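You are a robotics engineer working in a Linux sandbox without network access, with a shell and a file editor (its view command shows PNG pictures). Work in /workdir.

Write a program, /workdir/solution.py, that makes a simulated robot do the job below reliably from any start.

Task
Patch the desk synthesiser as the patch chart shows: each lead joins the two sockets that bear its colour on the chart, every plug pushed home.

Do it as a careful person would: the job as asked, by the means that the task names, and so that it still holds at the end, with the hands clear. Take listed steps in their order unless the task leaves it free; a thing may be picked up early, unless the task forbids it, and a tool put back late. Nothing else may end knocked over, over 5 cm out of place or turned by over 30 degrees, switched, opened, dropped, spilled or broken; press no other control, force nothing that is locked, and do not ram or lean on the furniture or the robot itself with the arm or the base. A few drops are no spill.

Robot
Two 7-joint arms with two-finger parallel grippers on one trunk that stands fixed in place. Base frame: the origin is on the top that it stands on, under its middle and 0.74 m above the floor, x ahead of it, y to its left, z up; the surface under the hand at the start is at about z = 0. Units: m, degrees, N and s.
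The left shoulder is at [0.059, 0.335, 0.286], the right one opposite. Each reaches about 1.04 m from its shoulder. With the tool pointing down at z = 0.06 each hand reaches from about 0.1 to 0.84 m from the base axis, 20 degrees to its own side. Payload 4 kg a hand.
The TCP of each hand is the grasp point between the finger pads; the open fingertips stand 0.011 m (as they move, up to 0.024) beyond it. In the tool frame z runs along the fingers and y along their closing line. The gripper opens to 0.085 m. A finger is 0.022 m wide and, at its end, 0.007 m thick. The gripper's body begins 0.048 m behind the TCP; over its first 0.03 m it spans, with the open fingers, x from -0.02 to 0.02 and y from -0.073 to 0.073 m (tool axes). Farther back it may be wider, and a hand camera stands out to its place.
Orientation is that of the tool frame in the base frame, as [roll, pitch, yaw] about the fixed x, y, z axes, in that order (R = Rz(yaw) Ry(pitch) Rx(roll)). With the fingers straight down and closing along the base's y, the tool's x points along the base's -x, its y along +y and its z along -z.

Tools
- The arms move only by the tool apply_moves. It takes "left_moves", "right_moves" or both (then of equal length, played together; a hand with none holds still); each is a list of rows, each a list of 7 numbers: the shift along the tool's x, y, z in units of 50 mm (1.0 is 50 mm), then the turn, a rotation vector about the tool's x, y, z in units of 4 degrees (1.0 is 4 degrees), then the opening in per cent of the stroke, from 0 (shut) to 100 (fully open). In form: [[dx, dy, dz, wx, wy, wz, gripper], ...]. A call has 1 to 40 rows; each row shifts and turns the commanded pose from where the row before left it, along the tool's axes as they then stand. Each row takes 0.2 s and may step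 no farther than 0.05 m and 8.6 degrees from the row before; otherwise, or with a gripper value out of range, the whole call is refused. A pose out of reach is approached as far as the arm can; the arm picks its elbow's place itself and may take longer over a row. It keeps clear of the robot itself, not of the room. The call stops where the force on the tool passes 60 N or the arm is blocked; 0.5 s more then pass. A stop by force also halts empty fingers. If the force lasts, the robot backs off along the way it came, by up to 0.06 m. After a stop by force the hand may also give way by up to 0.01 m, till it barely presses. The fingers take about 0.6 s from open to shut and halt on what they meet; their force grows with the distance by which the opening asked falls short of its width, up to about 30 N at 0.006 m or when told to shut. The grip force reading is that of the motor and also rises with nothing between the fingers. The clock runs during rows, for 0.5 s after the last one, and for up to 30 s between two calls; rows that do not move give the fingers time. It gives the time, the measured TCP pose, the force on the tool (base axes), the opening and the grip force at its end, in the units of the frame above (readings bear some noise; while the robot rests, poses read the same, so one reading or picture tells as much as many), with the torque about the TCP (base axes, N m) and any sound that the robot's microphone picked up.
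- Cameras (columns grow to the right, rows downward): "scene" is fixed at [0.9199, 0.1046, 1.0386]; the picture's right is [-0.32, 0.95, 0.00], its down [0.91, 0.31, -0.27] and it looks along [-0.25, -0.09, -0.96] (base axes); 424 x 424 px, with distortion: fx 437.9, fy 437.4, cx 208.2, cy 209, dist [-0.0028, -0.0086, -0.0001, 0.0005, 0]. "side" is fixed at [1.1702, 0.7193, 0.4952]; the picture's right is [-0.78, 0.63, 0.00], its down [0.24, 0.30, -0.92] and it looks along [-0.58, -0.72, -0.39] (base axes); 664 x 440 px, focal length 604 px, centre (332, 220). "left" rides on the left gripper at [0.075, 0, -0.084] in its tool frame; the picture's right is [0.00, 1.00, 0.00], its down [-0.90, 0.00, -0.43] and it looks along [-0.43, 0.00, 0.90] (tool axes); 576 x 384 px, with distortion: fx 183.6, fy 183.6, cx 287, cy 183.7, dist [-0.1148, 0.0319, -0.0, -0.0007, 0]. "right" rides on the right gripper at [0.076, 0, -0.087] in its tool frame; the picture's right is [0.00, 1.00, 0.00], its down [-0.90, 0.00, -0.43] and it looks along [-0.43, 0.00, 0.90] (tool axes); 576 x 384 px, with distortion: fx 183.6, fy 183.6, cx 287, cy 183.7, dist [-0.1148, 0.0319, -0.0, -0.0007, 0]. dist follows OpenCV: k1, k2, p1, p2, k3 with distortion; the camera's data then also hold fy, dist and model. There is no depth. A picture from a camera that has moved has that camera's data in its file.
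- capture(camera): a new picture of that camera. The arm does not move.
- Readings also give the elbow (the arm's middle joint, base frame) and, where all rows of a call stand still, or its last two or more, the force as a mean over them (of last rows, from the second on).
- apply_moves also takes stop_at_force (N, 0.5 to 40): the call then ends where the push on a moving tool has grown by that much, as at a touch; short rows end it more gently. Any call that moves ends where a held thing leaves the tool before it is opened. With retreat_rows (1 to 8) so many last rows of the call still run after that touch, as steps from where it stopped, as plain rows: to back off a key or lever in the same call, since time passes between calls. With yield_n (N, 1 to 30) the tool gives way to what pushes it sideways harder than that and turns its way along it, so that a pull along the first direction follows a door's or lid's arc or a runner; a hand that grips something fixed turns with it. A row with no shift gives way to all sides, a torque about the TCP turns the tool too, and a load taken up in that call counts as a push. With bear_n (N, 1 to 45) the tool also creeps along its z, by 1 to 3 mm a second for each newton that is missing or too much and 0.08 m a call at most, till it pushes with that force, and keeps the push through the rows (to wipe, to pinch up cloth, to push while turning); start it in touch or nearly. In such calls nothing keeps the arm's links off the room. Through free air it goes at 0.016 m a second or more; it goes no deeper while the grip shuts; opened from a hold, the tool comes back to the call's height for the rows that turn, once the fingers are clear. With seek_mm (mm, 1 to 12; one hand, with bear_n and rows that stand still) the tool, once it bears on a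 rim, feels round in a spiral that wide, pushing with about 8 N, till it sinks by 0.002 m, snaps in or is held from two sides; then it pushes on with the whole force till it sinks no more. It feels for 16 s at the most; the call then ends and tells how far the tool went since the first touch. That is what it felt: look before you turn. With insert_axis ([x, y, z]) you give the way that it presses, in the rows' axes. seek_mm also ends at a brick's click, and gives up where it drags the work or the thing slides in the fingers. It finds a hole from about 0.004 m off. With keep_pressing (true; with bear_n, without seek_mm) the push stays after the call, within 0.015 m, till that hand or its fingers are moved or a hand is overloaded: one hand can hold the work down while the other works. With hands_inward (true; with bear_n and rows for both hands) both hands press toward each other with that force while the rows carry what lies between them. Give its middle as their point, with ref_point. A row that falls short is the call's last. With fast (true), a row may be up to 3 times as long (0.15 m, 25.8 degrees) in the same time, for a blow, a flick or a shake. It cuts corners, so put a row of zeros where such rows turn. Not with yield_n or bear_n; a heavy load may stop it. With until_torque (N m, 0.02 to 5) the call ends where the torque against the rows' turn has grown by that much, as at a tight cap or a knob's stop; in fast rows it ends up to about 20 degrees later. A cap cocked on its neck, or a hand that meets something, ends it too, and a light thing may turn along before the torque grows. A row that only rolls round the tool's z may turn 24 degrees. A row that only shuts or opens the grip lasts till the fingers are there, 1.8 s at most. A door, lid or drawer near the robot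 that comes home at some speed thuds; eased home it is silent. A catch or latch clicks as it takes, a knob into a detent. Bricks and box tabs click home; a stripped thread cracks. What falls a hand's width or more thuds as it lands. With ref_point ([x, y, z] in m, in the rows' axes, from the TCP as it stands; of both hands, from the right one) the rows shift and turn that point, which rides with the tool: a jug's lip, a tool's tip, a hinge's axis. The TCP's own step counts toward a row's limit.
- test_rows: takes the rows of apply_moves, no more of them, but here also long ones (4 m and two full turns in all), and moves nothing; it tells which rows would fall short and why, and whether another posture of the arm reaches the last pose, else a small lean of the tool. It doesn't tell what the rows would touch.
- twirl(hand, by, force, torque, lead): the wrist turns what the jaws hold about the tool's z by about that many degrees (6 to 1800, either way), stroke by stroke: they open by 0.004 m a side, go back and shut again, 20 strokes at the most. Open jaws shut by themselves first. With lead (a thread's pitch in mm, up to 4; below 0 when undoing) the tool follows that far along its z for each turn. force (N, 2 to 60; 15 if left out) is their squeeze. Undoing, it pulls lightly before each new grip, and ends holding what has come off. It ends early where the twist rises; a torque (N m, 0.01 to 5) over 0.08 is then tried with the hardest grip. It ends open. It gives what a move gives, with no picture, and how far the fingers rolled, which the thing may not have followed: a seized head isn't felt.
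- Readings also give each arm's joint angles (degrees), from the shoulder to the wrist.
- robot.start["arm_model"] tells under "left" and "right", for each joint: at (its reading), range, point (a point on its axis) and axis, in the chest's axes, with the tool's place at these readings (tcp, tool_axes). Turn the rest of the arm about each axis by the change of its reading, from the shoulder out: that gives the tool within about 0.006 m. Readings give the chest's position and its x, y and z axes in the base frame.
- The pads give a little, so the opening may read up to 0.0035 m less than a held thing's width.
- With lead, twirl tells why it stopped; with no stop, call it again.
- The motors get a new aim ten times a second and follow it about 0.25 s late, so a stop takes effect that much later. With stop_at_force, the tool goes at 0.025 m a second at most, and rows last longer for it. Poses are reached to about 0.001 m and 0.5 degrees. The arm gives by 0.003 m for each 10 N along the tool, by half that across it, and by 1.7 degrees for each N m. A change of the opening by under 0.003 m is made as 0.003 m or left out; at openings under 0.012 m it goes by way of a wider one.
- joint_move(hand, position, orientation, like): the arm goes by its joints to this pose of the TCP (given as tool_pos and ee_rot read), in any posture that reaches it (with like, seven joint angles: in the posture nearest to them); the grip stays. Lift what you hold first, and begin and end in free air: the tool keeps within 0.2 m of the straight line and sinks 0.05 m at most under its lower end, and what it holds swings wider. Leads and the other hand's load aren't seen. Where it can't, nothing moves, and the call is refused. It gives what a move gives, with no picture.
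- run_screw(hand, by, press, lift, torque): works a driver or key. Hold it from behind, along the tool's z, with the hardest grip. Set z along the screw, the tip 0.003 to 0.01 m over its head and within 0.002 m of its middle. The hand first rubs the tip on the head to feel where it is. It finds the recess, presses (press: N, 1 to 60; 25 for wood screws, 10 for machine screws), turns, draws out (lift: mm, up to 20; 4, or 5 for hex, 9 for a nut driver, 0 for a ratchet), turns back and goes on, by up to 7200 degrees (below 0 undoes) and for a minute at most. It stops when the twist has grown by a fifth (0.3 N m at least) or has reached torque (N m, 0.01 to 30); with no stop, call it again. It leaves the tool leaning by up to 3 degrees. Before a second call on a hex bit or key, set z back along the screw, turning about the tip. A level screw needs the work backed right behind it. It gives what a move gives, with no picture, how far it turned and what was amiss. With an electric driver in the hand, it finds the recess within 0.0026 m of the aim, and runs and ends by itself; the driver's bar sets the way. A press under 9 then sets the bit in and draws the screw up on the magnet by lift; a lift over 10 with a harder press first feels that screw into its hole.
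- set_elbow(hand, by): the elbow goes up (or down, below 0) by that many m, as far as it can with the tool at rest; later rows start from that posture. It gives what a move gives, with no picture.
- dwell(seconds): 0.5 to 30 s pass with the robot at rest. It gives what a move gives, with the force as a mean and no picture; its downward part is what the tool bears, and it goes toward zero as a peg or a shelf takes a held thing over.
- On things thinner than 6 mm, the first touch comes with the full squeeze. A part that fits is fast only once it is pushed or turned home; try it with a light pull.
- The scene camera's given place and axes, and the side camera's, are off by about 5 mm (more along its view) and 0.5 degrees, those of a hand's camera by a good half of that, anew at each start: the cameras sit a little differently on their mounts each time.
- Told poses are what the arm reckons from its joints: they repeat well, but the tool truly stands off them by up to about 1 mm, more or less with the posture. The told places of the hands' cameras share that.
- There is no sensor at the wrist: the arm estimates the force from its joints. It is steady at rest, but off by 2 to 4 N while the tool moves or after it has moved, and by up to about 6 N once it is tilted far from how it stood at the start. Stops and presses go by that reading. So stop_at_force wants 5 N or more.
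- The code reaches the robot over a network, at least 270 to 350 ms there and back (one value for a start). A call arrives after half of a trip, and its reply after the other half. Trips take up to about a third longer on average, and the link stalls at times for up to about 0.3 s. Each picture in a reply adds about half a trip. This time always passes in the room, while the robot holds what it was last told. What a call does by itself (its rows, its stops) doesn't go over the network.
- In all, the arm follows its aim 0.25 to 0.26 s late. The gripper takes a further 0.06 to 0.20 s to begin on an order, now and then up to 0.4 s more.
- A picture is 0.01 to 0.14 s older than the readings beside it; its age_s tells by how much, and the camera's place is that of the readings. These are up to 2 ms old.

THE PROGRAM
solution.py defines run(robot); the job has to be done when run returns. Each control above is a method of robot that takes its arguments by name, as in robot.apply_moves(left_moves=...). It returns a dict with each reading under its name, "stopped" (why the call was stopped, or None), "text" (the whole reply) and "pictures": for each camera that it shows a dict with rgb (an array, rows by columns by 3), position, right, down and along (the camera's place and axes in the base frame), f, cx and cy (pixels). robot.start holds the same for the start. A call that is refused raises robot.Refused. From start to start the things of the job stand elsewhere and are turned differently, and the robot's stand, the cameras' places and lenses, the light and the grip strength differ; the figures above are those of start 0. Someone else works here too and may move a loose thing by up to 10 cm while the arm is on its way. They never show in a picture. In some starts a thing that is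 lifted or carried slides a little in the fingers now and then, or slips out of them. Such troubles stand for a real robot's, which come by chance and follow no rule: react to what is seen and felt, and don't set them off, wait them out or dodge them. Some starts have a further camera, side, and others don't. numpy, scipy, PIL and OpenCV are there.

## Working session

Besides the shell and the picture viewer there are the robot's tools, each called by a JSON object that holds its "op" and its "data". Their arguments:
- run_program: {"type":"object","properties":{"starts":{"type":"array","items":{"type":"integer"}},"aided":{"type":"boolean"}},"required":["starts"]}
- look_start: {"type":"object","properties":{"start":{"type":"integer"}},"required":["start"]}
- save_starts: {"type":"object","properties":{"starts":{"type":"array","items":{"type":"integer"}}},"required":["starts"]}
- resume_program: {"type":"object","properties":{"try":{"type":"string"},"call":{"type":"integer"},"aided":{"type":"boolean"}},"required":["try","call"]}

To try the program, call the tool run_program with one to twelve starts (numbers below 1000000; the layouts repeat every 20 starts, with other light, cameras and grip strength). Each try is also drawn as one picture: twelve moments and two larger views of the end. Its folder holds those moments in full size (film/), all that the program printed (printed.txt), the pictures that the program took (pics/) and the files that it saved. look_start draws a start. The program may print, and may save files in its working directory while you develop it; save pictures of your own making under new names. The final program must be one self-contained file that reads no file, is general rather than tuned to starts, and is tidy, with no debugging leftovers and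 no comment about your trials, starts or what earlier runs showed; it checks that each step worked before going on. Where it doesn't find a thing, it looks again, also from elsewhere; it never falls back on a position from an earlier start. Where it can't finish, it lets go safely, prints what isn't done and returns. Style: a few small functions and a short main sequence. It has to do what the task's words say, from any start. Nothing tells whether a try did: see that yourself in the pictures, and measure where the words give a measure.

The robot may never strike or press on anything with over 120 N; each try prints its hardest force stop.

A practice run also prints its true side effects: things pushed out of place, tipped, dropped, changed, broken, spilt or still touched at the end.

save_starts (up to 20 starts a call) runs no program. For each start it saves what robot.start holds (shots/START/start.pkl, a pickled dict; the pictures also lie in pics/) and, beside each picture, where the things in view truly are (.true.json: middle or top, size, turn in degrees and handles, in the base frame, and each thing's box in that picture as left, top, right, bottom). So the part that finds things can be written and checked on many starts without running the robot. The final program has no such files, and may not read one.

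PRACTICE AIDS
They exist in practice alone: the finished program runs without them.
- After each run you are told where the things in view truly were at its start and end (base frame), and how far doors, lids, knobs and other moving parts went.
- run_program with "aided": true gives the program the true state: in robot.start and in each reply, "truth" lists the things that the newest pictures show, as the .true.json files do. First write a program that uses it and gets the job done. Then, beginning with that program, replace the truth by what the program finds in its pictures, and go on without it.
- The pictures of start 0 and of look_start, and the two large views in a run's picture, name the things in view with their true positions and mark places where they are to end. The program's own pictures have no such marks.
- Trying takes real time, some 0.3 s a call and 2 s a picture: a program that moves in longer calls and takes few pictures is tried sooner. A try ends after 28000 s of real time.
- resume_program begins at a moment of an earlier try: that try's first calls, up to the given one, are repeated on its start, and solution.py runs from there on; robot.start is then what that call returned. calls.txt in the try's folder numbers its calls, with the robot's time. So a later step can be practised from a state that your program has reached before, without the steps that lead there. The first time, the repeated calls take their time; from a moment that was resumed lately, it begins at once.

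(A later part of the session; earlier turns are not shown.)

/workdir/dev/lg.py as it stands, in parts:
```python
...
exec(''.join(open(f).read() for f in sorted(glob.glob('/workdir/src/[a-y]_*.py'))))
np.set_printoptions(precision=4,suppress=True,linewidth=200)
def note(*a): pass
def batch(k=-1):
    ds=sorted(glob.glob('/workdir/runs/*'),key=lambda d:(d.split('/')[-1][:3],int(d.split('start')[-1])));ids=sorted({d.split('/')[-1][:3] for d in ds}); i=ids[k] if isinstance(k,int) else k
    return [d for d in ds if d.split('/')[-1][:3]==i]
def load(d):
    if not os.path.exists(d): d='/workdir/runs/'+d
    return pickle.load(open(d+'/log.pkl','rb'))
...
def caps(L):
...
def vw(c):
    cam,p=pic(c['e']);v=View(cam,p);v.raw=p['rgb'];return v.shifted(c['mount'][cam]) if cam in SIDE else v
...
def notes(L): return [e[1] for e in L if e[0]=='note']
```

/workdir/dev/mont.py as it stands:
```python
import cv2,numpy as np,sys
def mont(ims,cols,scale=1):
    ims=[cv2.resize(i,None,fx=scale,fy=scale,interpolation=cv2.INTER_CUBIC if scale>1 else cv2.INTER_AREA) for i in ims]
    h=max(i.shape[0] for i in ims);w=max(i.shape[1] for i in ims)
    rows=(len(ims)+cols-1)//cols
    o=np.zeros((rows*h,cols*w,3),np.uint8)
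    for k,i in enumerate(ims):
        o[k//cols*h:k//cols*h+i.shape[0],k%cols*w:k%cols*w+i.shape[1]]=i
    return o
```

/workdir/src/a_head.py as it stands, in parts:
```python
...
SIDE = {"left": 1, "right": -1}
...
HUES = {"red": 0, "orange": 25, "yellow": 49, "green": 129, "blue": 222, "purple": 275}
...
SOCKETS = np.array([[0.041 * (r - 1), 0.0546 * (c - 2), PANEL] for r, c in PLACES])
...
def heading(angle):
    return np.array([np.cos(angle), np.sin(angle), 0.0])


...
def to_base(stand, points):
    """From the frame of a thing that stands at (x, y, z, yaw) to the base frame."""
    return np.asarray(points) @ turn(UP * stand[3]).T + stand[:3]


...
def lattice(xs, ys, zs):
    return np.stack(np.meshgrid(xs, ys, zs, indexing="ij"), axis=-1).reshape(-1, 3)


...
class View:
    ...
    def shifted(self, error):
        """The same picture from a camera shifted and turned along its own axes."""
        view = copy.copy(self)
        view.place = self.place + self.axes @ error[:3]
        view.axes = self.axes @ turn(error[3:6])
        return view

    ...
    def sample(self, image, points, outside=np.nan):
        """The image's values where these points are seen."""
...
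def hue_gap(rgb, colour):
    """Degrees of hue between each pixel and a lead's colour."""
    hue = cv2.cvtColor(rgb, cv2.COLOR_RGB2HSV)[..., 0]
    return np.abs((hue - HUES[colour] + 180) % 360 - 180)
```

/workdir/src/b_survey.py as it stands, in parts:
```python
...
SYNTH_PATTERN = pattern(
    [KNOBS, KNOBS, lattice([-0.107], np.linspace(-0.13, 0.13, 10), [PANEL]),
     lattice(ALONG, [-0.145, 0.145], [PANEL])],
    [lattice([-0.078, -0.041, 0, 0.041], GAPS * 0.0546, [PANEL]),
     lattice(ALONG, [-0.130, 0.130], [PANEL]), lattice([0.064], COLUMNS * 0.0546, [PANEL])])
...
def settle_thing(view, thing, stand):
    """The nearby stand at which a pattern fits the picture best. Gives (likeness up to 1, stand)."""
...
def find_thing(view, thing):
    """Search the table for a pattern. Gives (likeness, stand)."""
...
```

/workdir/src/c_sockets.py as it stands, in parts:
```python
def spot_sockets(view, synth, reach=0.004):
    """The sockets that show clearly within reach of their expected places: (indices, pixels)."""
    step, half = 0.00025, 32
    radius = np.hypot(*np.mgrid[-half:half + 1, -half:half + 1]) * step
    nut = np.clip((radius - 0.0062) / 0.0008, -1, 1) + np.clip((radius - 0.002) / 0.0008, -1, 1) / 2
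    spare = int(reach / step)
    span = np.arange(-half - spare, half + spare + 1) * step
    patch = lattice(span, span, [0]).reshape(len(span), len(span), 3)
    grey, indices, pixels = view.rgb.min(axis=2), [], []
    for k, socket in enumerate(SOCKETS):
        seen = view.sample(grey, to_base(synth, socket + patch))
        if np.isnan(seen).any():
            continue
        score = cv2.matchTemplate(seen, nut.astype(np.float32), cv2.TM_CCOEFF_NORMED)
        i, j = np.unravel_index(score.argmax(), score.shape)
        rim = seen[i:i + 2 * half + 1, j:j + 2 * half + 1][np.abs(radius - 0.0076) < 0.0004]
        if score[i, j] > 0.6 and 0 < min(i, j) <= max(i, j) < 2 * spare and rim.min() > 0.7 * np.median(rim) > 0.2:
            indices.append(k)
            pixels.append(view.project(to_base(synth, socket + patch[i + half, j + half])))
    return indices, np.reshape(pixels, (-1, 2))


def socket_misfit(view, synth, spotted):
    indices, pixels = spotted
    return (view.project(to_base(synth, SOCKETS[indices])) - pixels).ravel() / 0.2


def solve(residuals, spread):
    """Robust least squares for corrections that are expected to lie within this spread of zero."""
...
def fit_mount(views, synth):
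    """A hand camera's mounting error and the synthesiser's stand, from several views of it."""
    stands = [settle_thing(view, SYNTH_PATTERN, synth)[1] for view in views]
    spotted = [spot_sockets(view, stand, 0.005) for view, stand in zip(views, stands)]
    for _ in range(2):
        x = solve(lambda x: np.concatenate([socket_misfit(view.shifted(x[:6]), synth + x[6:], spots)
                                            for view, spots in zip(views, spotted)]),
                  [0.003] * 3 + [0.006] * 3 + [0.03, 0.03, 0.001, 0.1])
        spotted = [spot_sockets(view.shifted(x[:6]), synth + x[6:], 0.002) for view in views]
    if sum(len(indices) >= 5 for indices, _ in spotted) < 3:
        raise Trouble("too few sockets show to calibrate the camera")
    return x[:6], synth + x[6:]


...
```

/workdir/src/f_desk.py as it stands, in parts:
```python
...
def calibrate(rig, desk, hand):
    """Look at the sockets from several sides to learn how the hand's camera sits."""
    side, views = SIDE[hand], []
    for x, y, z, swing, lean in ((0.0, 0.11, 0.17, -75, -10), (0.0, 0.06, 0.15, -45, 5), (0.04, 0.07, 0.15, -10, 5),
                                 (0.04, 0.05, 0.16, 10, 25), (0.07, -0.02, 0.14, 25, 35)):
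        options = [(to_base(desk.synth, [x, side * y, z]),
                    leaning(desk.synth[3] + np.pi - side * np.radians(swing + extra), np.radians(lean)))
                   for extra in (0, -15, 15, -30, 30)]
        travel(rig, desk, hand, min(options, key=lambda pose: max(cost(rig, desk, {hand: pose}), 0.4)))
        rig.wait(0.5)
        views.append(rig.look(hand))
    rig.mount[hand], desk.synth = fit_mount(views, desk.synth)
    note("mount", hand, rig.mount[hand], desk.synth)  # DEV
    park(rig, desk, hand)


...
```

```bash
cd /workdir; cat > dev/t7.py <<'E'
from lg import *
rows=[]
for d in batch():
    L=load(d);C=caps(L);print(d[-12:],[n[:200] for n in notes(L) if n[:4] in('moun','real')][:2],notes(L)[-1])
    _,S=find_thing(vw(C[0]),SYNTH_PATTERN)
    cs=[c for c in C if 'calibrate' in c['st']];o=[]
    for k,c in enumerate(cs):
        v=vw(c);a,s=settle_thing(v,SYNTH_PATTERN,S);o.append((round(float(a),2),len(spot_sockets(v,s,0.005)[0])))
        if k in(1,4) and d.split('start')[1] in('0','12','1','16'):
            span=np.arange(-0.012,0.012,0.00025);P=lattice(span,span,[0]).reshape(len(span),-1,3)
            rows+=[np.nan_to_num(v.sample(v.rgb,to_base(s,q+P))*220).clip(0,255).astype(np.uint8)[...,::-1] for q in SOCKETS]
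    print('   ',o)
cv2.imwrite('view/a.png',mont(rows,15,1))
E
python3 dev/t7.py
```

```text
s/011_start0 ['real 28 cpu 2'] real 28 cpu 2
    [(0.79, 1), (0.67, 2), (0.62, 1), (0.73, 10), (0.6, 5)]
s/011_start1 ['mount left [0.0013, -0.0022, -0.0014, -0.004, -0.0005, -0.0009] [0.5955, 0.0684, -0.0009, 0.0239]', 'mount right [-0.0023, -0.0001, 0.0048, -0.0007, 0.0069, -0.0026] [0.5965, 0.0694, -0.0001, 0.0231]'] real 79 cpu 4
    [(0.78, 0), (0.85, 0), (0.89, 1), (0.82, 13), (0.64, 0), (0.8, 11), (0.84, 14), (0.87, 13), (0.81, 0), (0.63, 0)]
s/011_start2 ['mount left [-0.0012, -0.0002, 0.0034, -0.0016, -0.002, 0.0054] [0.5535, 0.0699, -0.0009, 0.0384]', 'mount right [0.0044, 0.0, -0.0033, -0.0042, -0.0008, -0.0001] [0.553, 0.071, 0.0002, 0.0427]'] real 83 cpu 4
    [(0.75, 8), (0.83, 9), (0.85, 11), (0.81, 2), (0.62, 0), (0.79, 0), (0.82, 12), (0.85, 4), (0.79, 3), (0.58, 7)]
s/011_start6 ['mount left [0.0036, 0.0001, 0.0074, -0.0039, -0.0014, 0.0055] [0.5067, 0.0624, -0.0006, -0.0395]', 'mount right [-0.0004, -0.0027, 0.0026, -0.002, 0.0004, 0.0024] [0.5075, 0.0616, 0.0015, -0.0395]'] real 80 cpu 4
    [(0.78, 7), (0.81, 13), (0.81, 14), (0.72, 0), (0.61, 0), (0.8, 10), (0.83, 14), (0.87, 14), (0.79, 1), (0.63, 0)]
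s/011_start8 ['mount left [0.0008, -0.0019, 0.0, -0.0023, 0.0042, -0.0129] [0.5623, 0.066, -0.0001, -0.0001]', 'mount right [-0.0031, -0.0009, 0.0012, -0.0039, 0.0019, -0.002] [0.5635, 0.0656, 0.0015, -0.0007]'] real 83 cpu 4
    [(0.78, 0), (0.83, 5), (0.86, 6), (0.81, 0), (0.63, 0), (0.8, 10), (0.84, 6), (0.87, 14), (0.81, 0), (0.64, 0)]
/011_start12 ['real 29 cpu 2'] real 29 cpu 2
    [(0.78, 0), (0.84, 1), (0.86, 1), (0.8, 0), (0.65, 0)]
/011_start15 ['mount left [-0.0001, 0.0026, 0.0064, -0.0048, -0.0006, -0.0065] [0.454, -0.0852, -0.0007, -0.8222]', 'mount right [0.002, -0.0001, -0.0011, 0.0005, 0.0003, 0.001] [0.4531, -0.0838, -0.0005, -0.8242]'] real 86 cpu 4
    [(0.79, 12), (0.85, 11), (0.8, 12), (0.73, 0), (0.58, 0), (0.56, 0), (0.56, 1), (0.62, 0), (0.84, 0), (0.64, 0)]
/011_start16 ['mount left [-0.0009, -0.0007, -0.0017, 0.0031, 0.0024, -0.0039] [0.5472, 0.1138, -0.0009, -0.0718]', 'mount right [0.0014, 0.0015, 0.0007, -0.0065, 0.0031, -0.0037] [0.5465, 0.1142, -0.0005, -0.0734]'] real 77 cpu 4
    [(0.77, 0), (0.83, 2), (0.84, 11), (0.79, 10), (0.58, 7), (0.79, 1), (0.83, 5), (0.86, 3), (0.8, 5), (0.6, 6)]
/011_start17 ['mount left [0.0021, 0.0003, -0.0023, -0.0001, 0.0042, -0.0024] [0.5557, 0.0621, -0.0004, -0.0898]', 'mount right [0.0009, 0.0001, 0.0032, -0.0054, 0.0024, -0.0003] [0.5552, 0.0627, -0.0005, -0.0943]'] real 75 cpu 4
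    [(0.8, 4), (0.84, 1), (0.88, 12), (0.84, 11), (0.63, 1), (0.8, 9), (0.84, 11), (0.87, 7), (0.84, 3), (0.6, 6)]
/011_start19 ['mount left [-0.0007, 0.0035, 0.0007, -0.0064, 0.004, -0.0026] [0.4837, 0.0109, -0.0002, 0.0056]', 'mount right [0.001, 0.0011, -0.0047, -0.004, -0.0067, 0.0054] [0.4838, 0.0101, 0.0013, -0.0011]'] real 80 cpu 4
    [(0.78, 3), (0.82, 2), (0.86, 11), (0.78, 14), (0.56, 3), (0.79, 0), (0.84, 1), (0.87, 1), (0.81, 0), (0.59, 7)]
```

View /workdir/view/a.png

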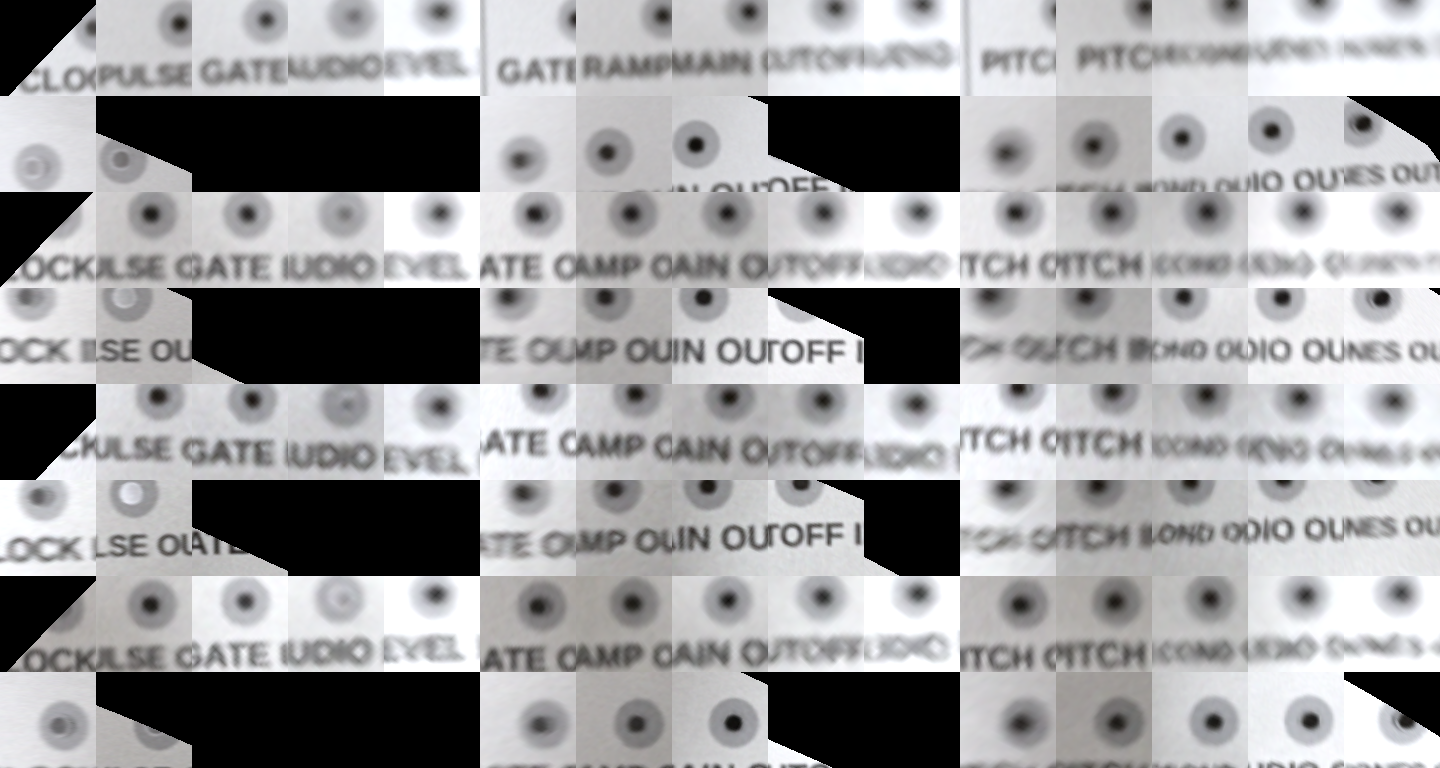

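```bash
cd /workdir; python3 - <<'E'
s=open('src/c_sockets.py').read()
s=s.replace('''        seen = view.sample(grey, to_base(synth, socket + patch))
        if np.isnan(seen).any():
            continue
''','''        seen = view.sample(grey, to_base(synth, socket + patch), 0)
''')
s=s.replace('''    stands = [settle_thing(view, SYNTH_PATTERN, synth)[1] for view in views]
    spotted = [spot_sockets(view, stand, 0.005) for view, stand in zip(views, stands)]
    for _ in range(2):
        x = solve(lambda x: np.concatenate([socket_misfit(view.shifted(x[:6]), synth + x[6:], spots)
                                            for view, spots in zip(views, spotted)]),
                  [0.003] * 3 + [0.006] * 3 + [0.03, 0.03, 0.001, 0.1])
        spotted = [spot_sockets(view.shifted(x[:6]), synth + x[6:], 0.002) for view in views]
''','''    x = np.zeros(10)
    for reach in (0.02, 0.008, 0.002):
        spotted = [spot_sockets(view.shifted(x[:6]), synth + x[6:], reach) for view in views]
        x = solve(lambda x: np.concatenate([socket_misfit(view.shifted(x[:6]), synth + x[6:], spots)
                                            for view, spots in zip(views, spotted)]),
                  [0.003] * 3 + [0.006] * 3 + [0.03, 0.03, 0.001, 0.1])
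''')
open('src/c_sockets.py','w').write(s)
s=open('src/f_desk.py').read()
s=s.replace('(0.04, 0.05, 0.16, 10, 25), (0.07, -0.02, 0.14, 25, 35)','(0.02, 0.05, 0.16, 10, 25), (0.02, -0.02, 0.13, 25, 35)')
open('src/f_desk.py','w').write(s)
E
cat > dev/t7.py <<'E'
from lg import *
import time
for d in batch():
    L=load(d);C=caps(L);print(d[-12:],[c['cam'] for c in C if 'find_desk' in c['st']])
    _,S=find_thing(vw(C[0]),SYNTH_PATTERN)
    for h in SIDE:
        V=[vw(c) for c in C if 'calibrate' in c['st'] and c['cam']==h]
        if not V: continue
        t=time.time();m,s=fit_mount(V,S);sp=[spot_sockets(v.shifted(m),s,0.002) for v in V]
        print('   ',m*1000,s*1000,[len(a[0]) for a in sp],np.round([np.sqrt(np.mean(socket_misfit(v.shifted(m),s,a)**2))*0.2 for v,a in zip(V,sp)],2),round(time.time()-t,1))
E
sed -i 's/precision=4/precision=1/' dev/lg.py; python3 dev/t7.py;sed -i 's/precision=1/precision=4/' dev/lg.py
```

```text
s/011_start0 ['scene']
    [ -3.6  -1.5 -10.1  -2.3  -7.6  -0.4] [592.   58.7  -0.9 -37.1] [13, 14, 14, 15, 8] [0.1 0.1 0.1 0.2 0.2] 1.1
s/011_start1 ['scene']
    [ 1.4 -2.4 -1.4 -5.  -0.5 -1.3] [595.4  68.4  -0.9  24.5] [12, 14, 15, 15, 9] [0.1 0.2 0.2 0.1 0.7] 1.1
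    [-2.2  0.   4.8 -0.6  7.3 -3.8] [596.6  69.4  -0.1  24.7] [11, 14, 14, 15, 8] [0.1 0.2 0.3 0.5 0.2] 1.2
s/011_start2 ['scene']
    [-1.1 -0.3  3.4 -2.  -1.9  4.8] [553.4  69.9  -0.9  38.6] [12, 14, 14, 15, 8] [0.1 0.1 0.2 0.2 0.2] 1.2
    [ 4.4 -0.  -3.3 -4.5 -0.7 -0.3] [552.9  71.    0.2  42.7] [10, 13, 14, 15, 8] [0.1 0.2 0.2 0.2 0.1] 1.2
s/011_start6 ['scene']
    [ 3.6  0.4  7.3 -3.2 -1.1  5.2] [506.7  62.5  -0.4 -39.2] [12, 14, 14, 14, 8] [0.2 0.4 0.2 0.2 2.3] 1.2
    [-0.4 -2.8  2.6 -2.1  0.7  2.7] [507.6  61.7   1.4 -39.3] [11, 14, 14, 15, 8] [0.2 0.2 0.2 0.2 0.2] 1.1
s/011_start8 ['scene']
    [  0.8  -1.8  -0.   -1.8   4.  -12.7] [562.3  66.   -0.1  -0.3] [12, 14, 15, 15, 8] [0.1 0.1 0.1 0.7 0.2] 1.1
    [-3.2 -1.   1.1 -4.6  2.1 -2.5] [563.5  65.5   1.5   0.1] [12, 14, 15, 15, 8] [0.1 0.2 0.1 0.2 0.2] 1.1
/011_start12 ['scene']
    [-1.2  0.9 -1.3 -4.9 -2.4  0.3] [552.3   8.5  -1.  -20.1] [12, 14, 14, 15, 9] [0.1 0.1 0.2 0.2 0.3] 1.2
/011_start15 ['scene']
    [-0.5  2.5  6.5 -5.2  0.1 -5.6] [ 454.   -85.3   -0.9 -823.2] [12, 14, 13, 11, 7] [0.2 0.1 0.1 0.2 0.6] 1.3
    [ 0.6  0.3 -0.9  0.9  5.7  2.9] [ 453.3  -84.4   -0.3 -826.2] [5, 6, 6, 15, 8] [0.6 0.3 0.1 0.3 0.1] 1.2
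/011_start16 ['scene']
    [-0.9 -0.9 -1.8  2.5  2.8 -3.7] [547.1 113.9  -0.9 -72.1] [12, 14, 14, 15, 8] [0.2 0.2 0.2 0.2 0.2] 1.1
    [ 1.2  1.5  0.7 -6.2  3.9 -3.5] [546.5 114.3  -0.5 -73.3] [11, 14, 14, 15, 8] [0.1 0.1 0.1 0.7 0.3] 1.2
/011_start17 ['scene']
    [ 2.   0.7 -2.5  0.8  4.1 -0.6] [555.7  62.1  -0.2 -91.3] [13, 14, 14, 15, 9] [0.2 0.1 0.1 0.3 0.4] 1.3
    [ 0.8  0.2  3.  -5.4  2.5 -0.6] [555.2  62.7  -0.4 -93.6] [11, 14, 14, 14, 8] [0.1 0.2 0.2 0.2 0.2] 1.1
/011_start19 ['scene']
    [-0.8  3.5  0.7 -6.6  4.4 -2.2] [483.7  10.9  -0.2   5.4] [12, 14, 15, 15, 8] [0.2 0.1 0.1 0.2 0.2] 1.1
    [ 1.   0.9 -4.6 -5.1 -6.8  5.5] [483.8  10.1   1.2  -1. ] [12, 13, 14, 15, 8] [0.1 0.3 0.2 0.2 0.1] 1.1
```

```bash
cd /workdir; sed -i 's/\[0.003\] \* 3 + \[0.006\] \* 3 + \[0.03/[0.003, 0.003, 0.005] + [0.006] * 3 + [0.03/' src/c_sockets.py
cat > src/d_plugs.py <<'E'
# ---------------------------------------------------------------- plugs

# Along a plug from its centre: the tip of the pin and the front of the barrel.
TIP, SHOULDER, BARREL = 0.025, 0.011, 0.005
# Where a plug's colour shows and where it doesn't: (along, across, weight).
PLUG_PATTERN = np.array(
    [(t, 0, 0.05) for t in (-0.028, -0.02, -0.012, -0.004, 0.003, 0.008)]
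    + [(t, s * 0.003, 0.7 / 6) for t in (-0.011, -0.002, 0.007) for s in (-1, 1)]
    + [(t, s * w, -0.06) for t, w in ((-0.03, 0.005), (-0.024, 0.006), (-0.011, 0.008), (-0.002, 0.008), (0.007, 0.008))
       for s in (-1, 1)] + [(t, 0, -0.2) for t in (0.015, 0.02)])


def tint(view, colour):
    """How surely each pixel shows a lead of this colour, from 0 to 1."""
    top = view.rgb.max(axis=2)
    saturation = np.ptp(view.rgb, axis=2) / (top + 0.05)
    leeway = min(25, min(abs((hue - HUES[colour] + 180) % 360 - 180) for hue in HUES.values() if hue != HUES[colour]) / 2)
    floor = 0.3 if colour in ("red", "orange", "yellow") else 0.15
    return np.clip((saturation - floor) / 0.3, 0, 1) * np.clip((leeway - hue_gap(view.rgb, colour)) / 5 + 0.5, 0, 1)


def search_plugs(views, colour, centres, directions):
    """The plugs among these centres and directions that all views agree on: [(score, pose)], best first."""
    tints = [tint(view, colour) for view in views]
    for view, image in zip(views, tints):
        centres = centres[view.sample(image, centres, 0) > 0.3]
    if len(centres) > 1500:
        ring = lattice(*[[-0.01, 0, 0.01]] * 3)
        spill = sum(view.sample(image, centres[:, None] + ring, 0).mean(axis=1) - view.sample(image, centres, 0)
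                    for view, image in zip(views, tints))
        centres = centres[np.argsort(spill)[:1500]]
    along, across, weights = PLUG_PATTERN.T
    score = np.zeros((len(centres), len(directions)))
    for view, image in zip(views, tints):
        sideways = np.cross(directions, (centres - view.place)[:, None])
        sideways /= np.linalg.norm(sideways, axis=-1, keepdims=True) + 1e-9
        points = (centres[:, None, None] + along[:, None] * directions[:, None]
                  + across[:, None] * sideways[:, :, None])
        score += view.sample(image, points, 0) @ weights / len(views)
    found = []
    while score.size and score.max() > 0.2 and len(found) < 4:
        i, j = np.unravel_index(score.argmax(), score.shape)
        found.append((score[i, j], (centres[i], directions[j])))
        offsets = centres - centres[i]
        lengthwise = np.clip(offsets @ directions[j], -0.025, 0.012)
        score[np.linalg.norm(offsets - lengthwise[:, None] * directions[j], axis=1) < 0.008] = 0
    return found


E
cat > dev/t8.py <<'E'
from lg import *
import time
dirs=np.array([heading(a) for a in np.radians(np.arange(0,360,10))])
for d in batch():
    L=load(d);C=caps(L)
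    cs=[c for c in C if c['st'][1]=='run']
    if not cs: continue
    print(d[-12:])
    for c in cs:
        v=vw(c);o=[];t=time.time()
        G=lattice(np.arange(0.1,0.9,0.002),np.arange(-0.5,0.6,0.002),[0.005])
        for col in HUES:
            T=[np.array(x['centre']) for x in cs[0]['truth'] if x['name']==col+' plug']
            if c['cam'] in SIDE and (col in('red','orange','blue'))!=(c['cam']=='right'):continue
            F=search_plugs([v],col,G,dirs)
            o.append(col[0]+':'+','.join(f"{s*100:.0f}"+(f"({min(np.linalg.norm(p[0]-x) for x in T)*1000:.0f})" if T else '') for s,p in F[:3]))
        print('  ',c['cam'][0],*o)
E
python3 dev/t8.py
```

```text
s/011_start1
   s r:78(3),76(178),73(1) o:85(1),82(2),76(398) y:80(1),79(1),73(482) g:86(0),83(1),77(242) b:86(1),85(1),79(455) p:81,75,75
   l y:99(3),95(3),89(235) g:98(2),97(2),73(447) p:97,94,78
   l y:95(1),93(1),83(305) g:100(2),98(3),71(530) p:98,98,35
   r r:92(2),89(1),76(268) o:100(3),100(4),55(32) b:100(2),98(1),54(134)
   r r:94(0),94(1),76(379) o:99(1),99(1),49(111) b:100(1),98(2),51(58)
s/011_start2
   s r:77(276),75(214),72(15) o:78(14),75(14),74(542) y:79(10),75(10),74(462) g:85(9),82(9),76(210) b:87(15),85(14),76(495) p:79,78,77
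   l y:92(328),69(384),54(360) g:91(279),90(1),89(2) p:93,92,87
   l y:86(361),67(399),65(412) g:92(2),91(1),68(488) p:94,92,78
   r r:95(1),92(2),84(261) o:100(2),98(2),44(31) b:99(2),96(1),52(32)
   r r:96(0),95(1),87(353) o:97(0),97(0),47(114) b:97(2),95(1),48(59)
s/011_start6
   s r:80(2),79(3),73(172) o:87(4),85(1),79(441) y:79(477),76(4),74(4) g:85(5),83(4),75(303) b:80(2),79(429),78(2) p:77,76,76
   l y:100(2),86(256),66(290) g:95(0),94(1),60(370) p:99,97,46
   l y:100(2),99(0),83(289) g:95(2),94(2),68(469) p:98,98,39
   r r:93(1),91(105),83(1) o:99(3),98(3),39(32) b:84(2),83(1),51(72)
   r r:93(1),88(1),80(139) o:97(2),96(3),45(153) b:87(1),86(3),51(109)
s/011_start8
   s r:77(234),73(9),71(161) o:77(8),75(6),75(551) y:75(454),71(489),69(10) g:78(9),77(9),73(204) b:85(7),82(5),78(530) p:73,72,71
   l y:99(2),96(1),90(203) g:98(2),98(2),83(339) p:100,99,77
   l y:98(2),95(3),87(266) g:99(1),99(1),57(499) p:97,94,80
   r r:97(2),96(1),64(283) o:99(4),99(2),54(30) b:100(1),100(2),68(53)
   r r:93(2),93(1),80(367) o:95(2),94(2),56(99) b:99(1),99(2),65(49)
/011_start15
   s r:69(240),69(203),49(210) o:71(11),71(528),70(435) y:69(568),68(12),66(11) g:71(283),69(316),68(14) b:82(13),80(13),73(485) p:67,61,61
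   l y:98(1),94(2),87(222) g:95(2),94(1),59(332) p:98,97,89
   l y:98(1),98(1),49(32) g:93(2),92(1),42(49) p:93,91,38
   r r:85(634),82(1),82(0) o:83(1),79(1),53(585) b:96(1),95(0),53(127)
   r r:85(619),83(0),83(1) o:81(1),71(1),54(539) b:96(2),94(0),52(132)
/011_start16
   s r:77(141),76(6),75(175) o:87(7),78(4),74(455) y:72(6),71(524),68(593) g:85(12),80(11),76(222) b:85(4),83(6),77(498) p:78,76,76
   l y:99(3),99(3),87(204) g:99(2),98(1),54(395) p:95,93,48
   l y:97(2),96(3),84(260) g:96(1),94(3),37(30) p:94,91,41
   r r:98(1),95(2),82(153) o:100(2),100(1),49(34) b:57(28),57(94),55(62)
   r r:98(1),96(1),82(190) o:99(2),99(1),46(123) b:84(13),78(14),56(61)
/011_start17
   s r:74(4),74(6),69(124) o:81(2),80(3),74(439) y:72(552),72(5),71(4) g:76(6),74(8),73(234) b:85(4),81(2),76(430) p:72,70,70
   l y:99(1),98(1),89(247) g:93(3),91(1),59(501) p:94,92,42
   l y:96(1),95(2),87(294) g:96(1),93(1),45(34) p:92,90,37
   r r:96(1),90(2),88(121) o:99(3),98(3),40(34) b:90(2),89(1),79(307)
   r r:91(2),91(0),77(131) o:95(2),95(1),51(125) b:96(2),93(1),68(35)
/011_start19
   s r:67(5),66(109),64(6) o:81(5),75(5),74(440) y:73(458),72(490),65(4) g:73(226),72(298),69(5) b:90(5),88(6),76(452) p:74,72,63
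   l y:85(296),67(341),64(354) g:94(3),91(2),74(511) p:99,95,46
   l y:92(8),90(9),87(330) g:94(0),93(1),78(450) p:100,94,41
   r r:92(1),92(1),88(96) o:100(1),51(74),48(61) b:100(1),100(2),53(32)
   r r:93(1),93(1),81(336) o:100(1),99(1),44(80) b:100(1),100(2),50(130)
```

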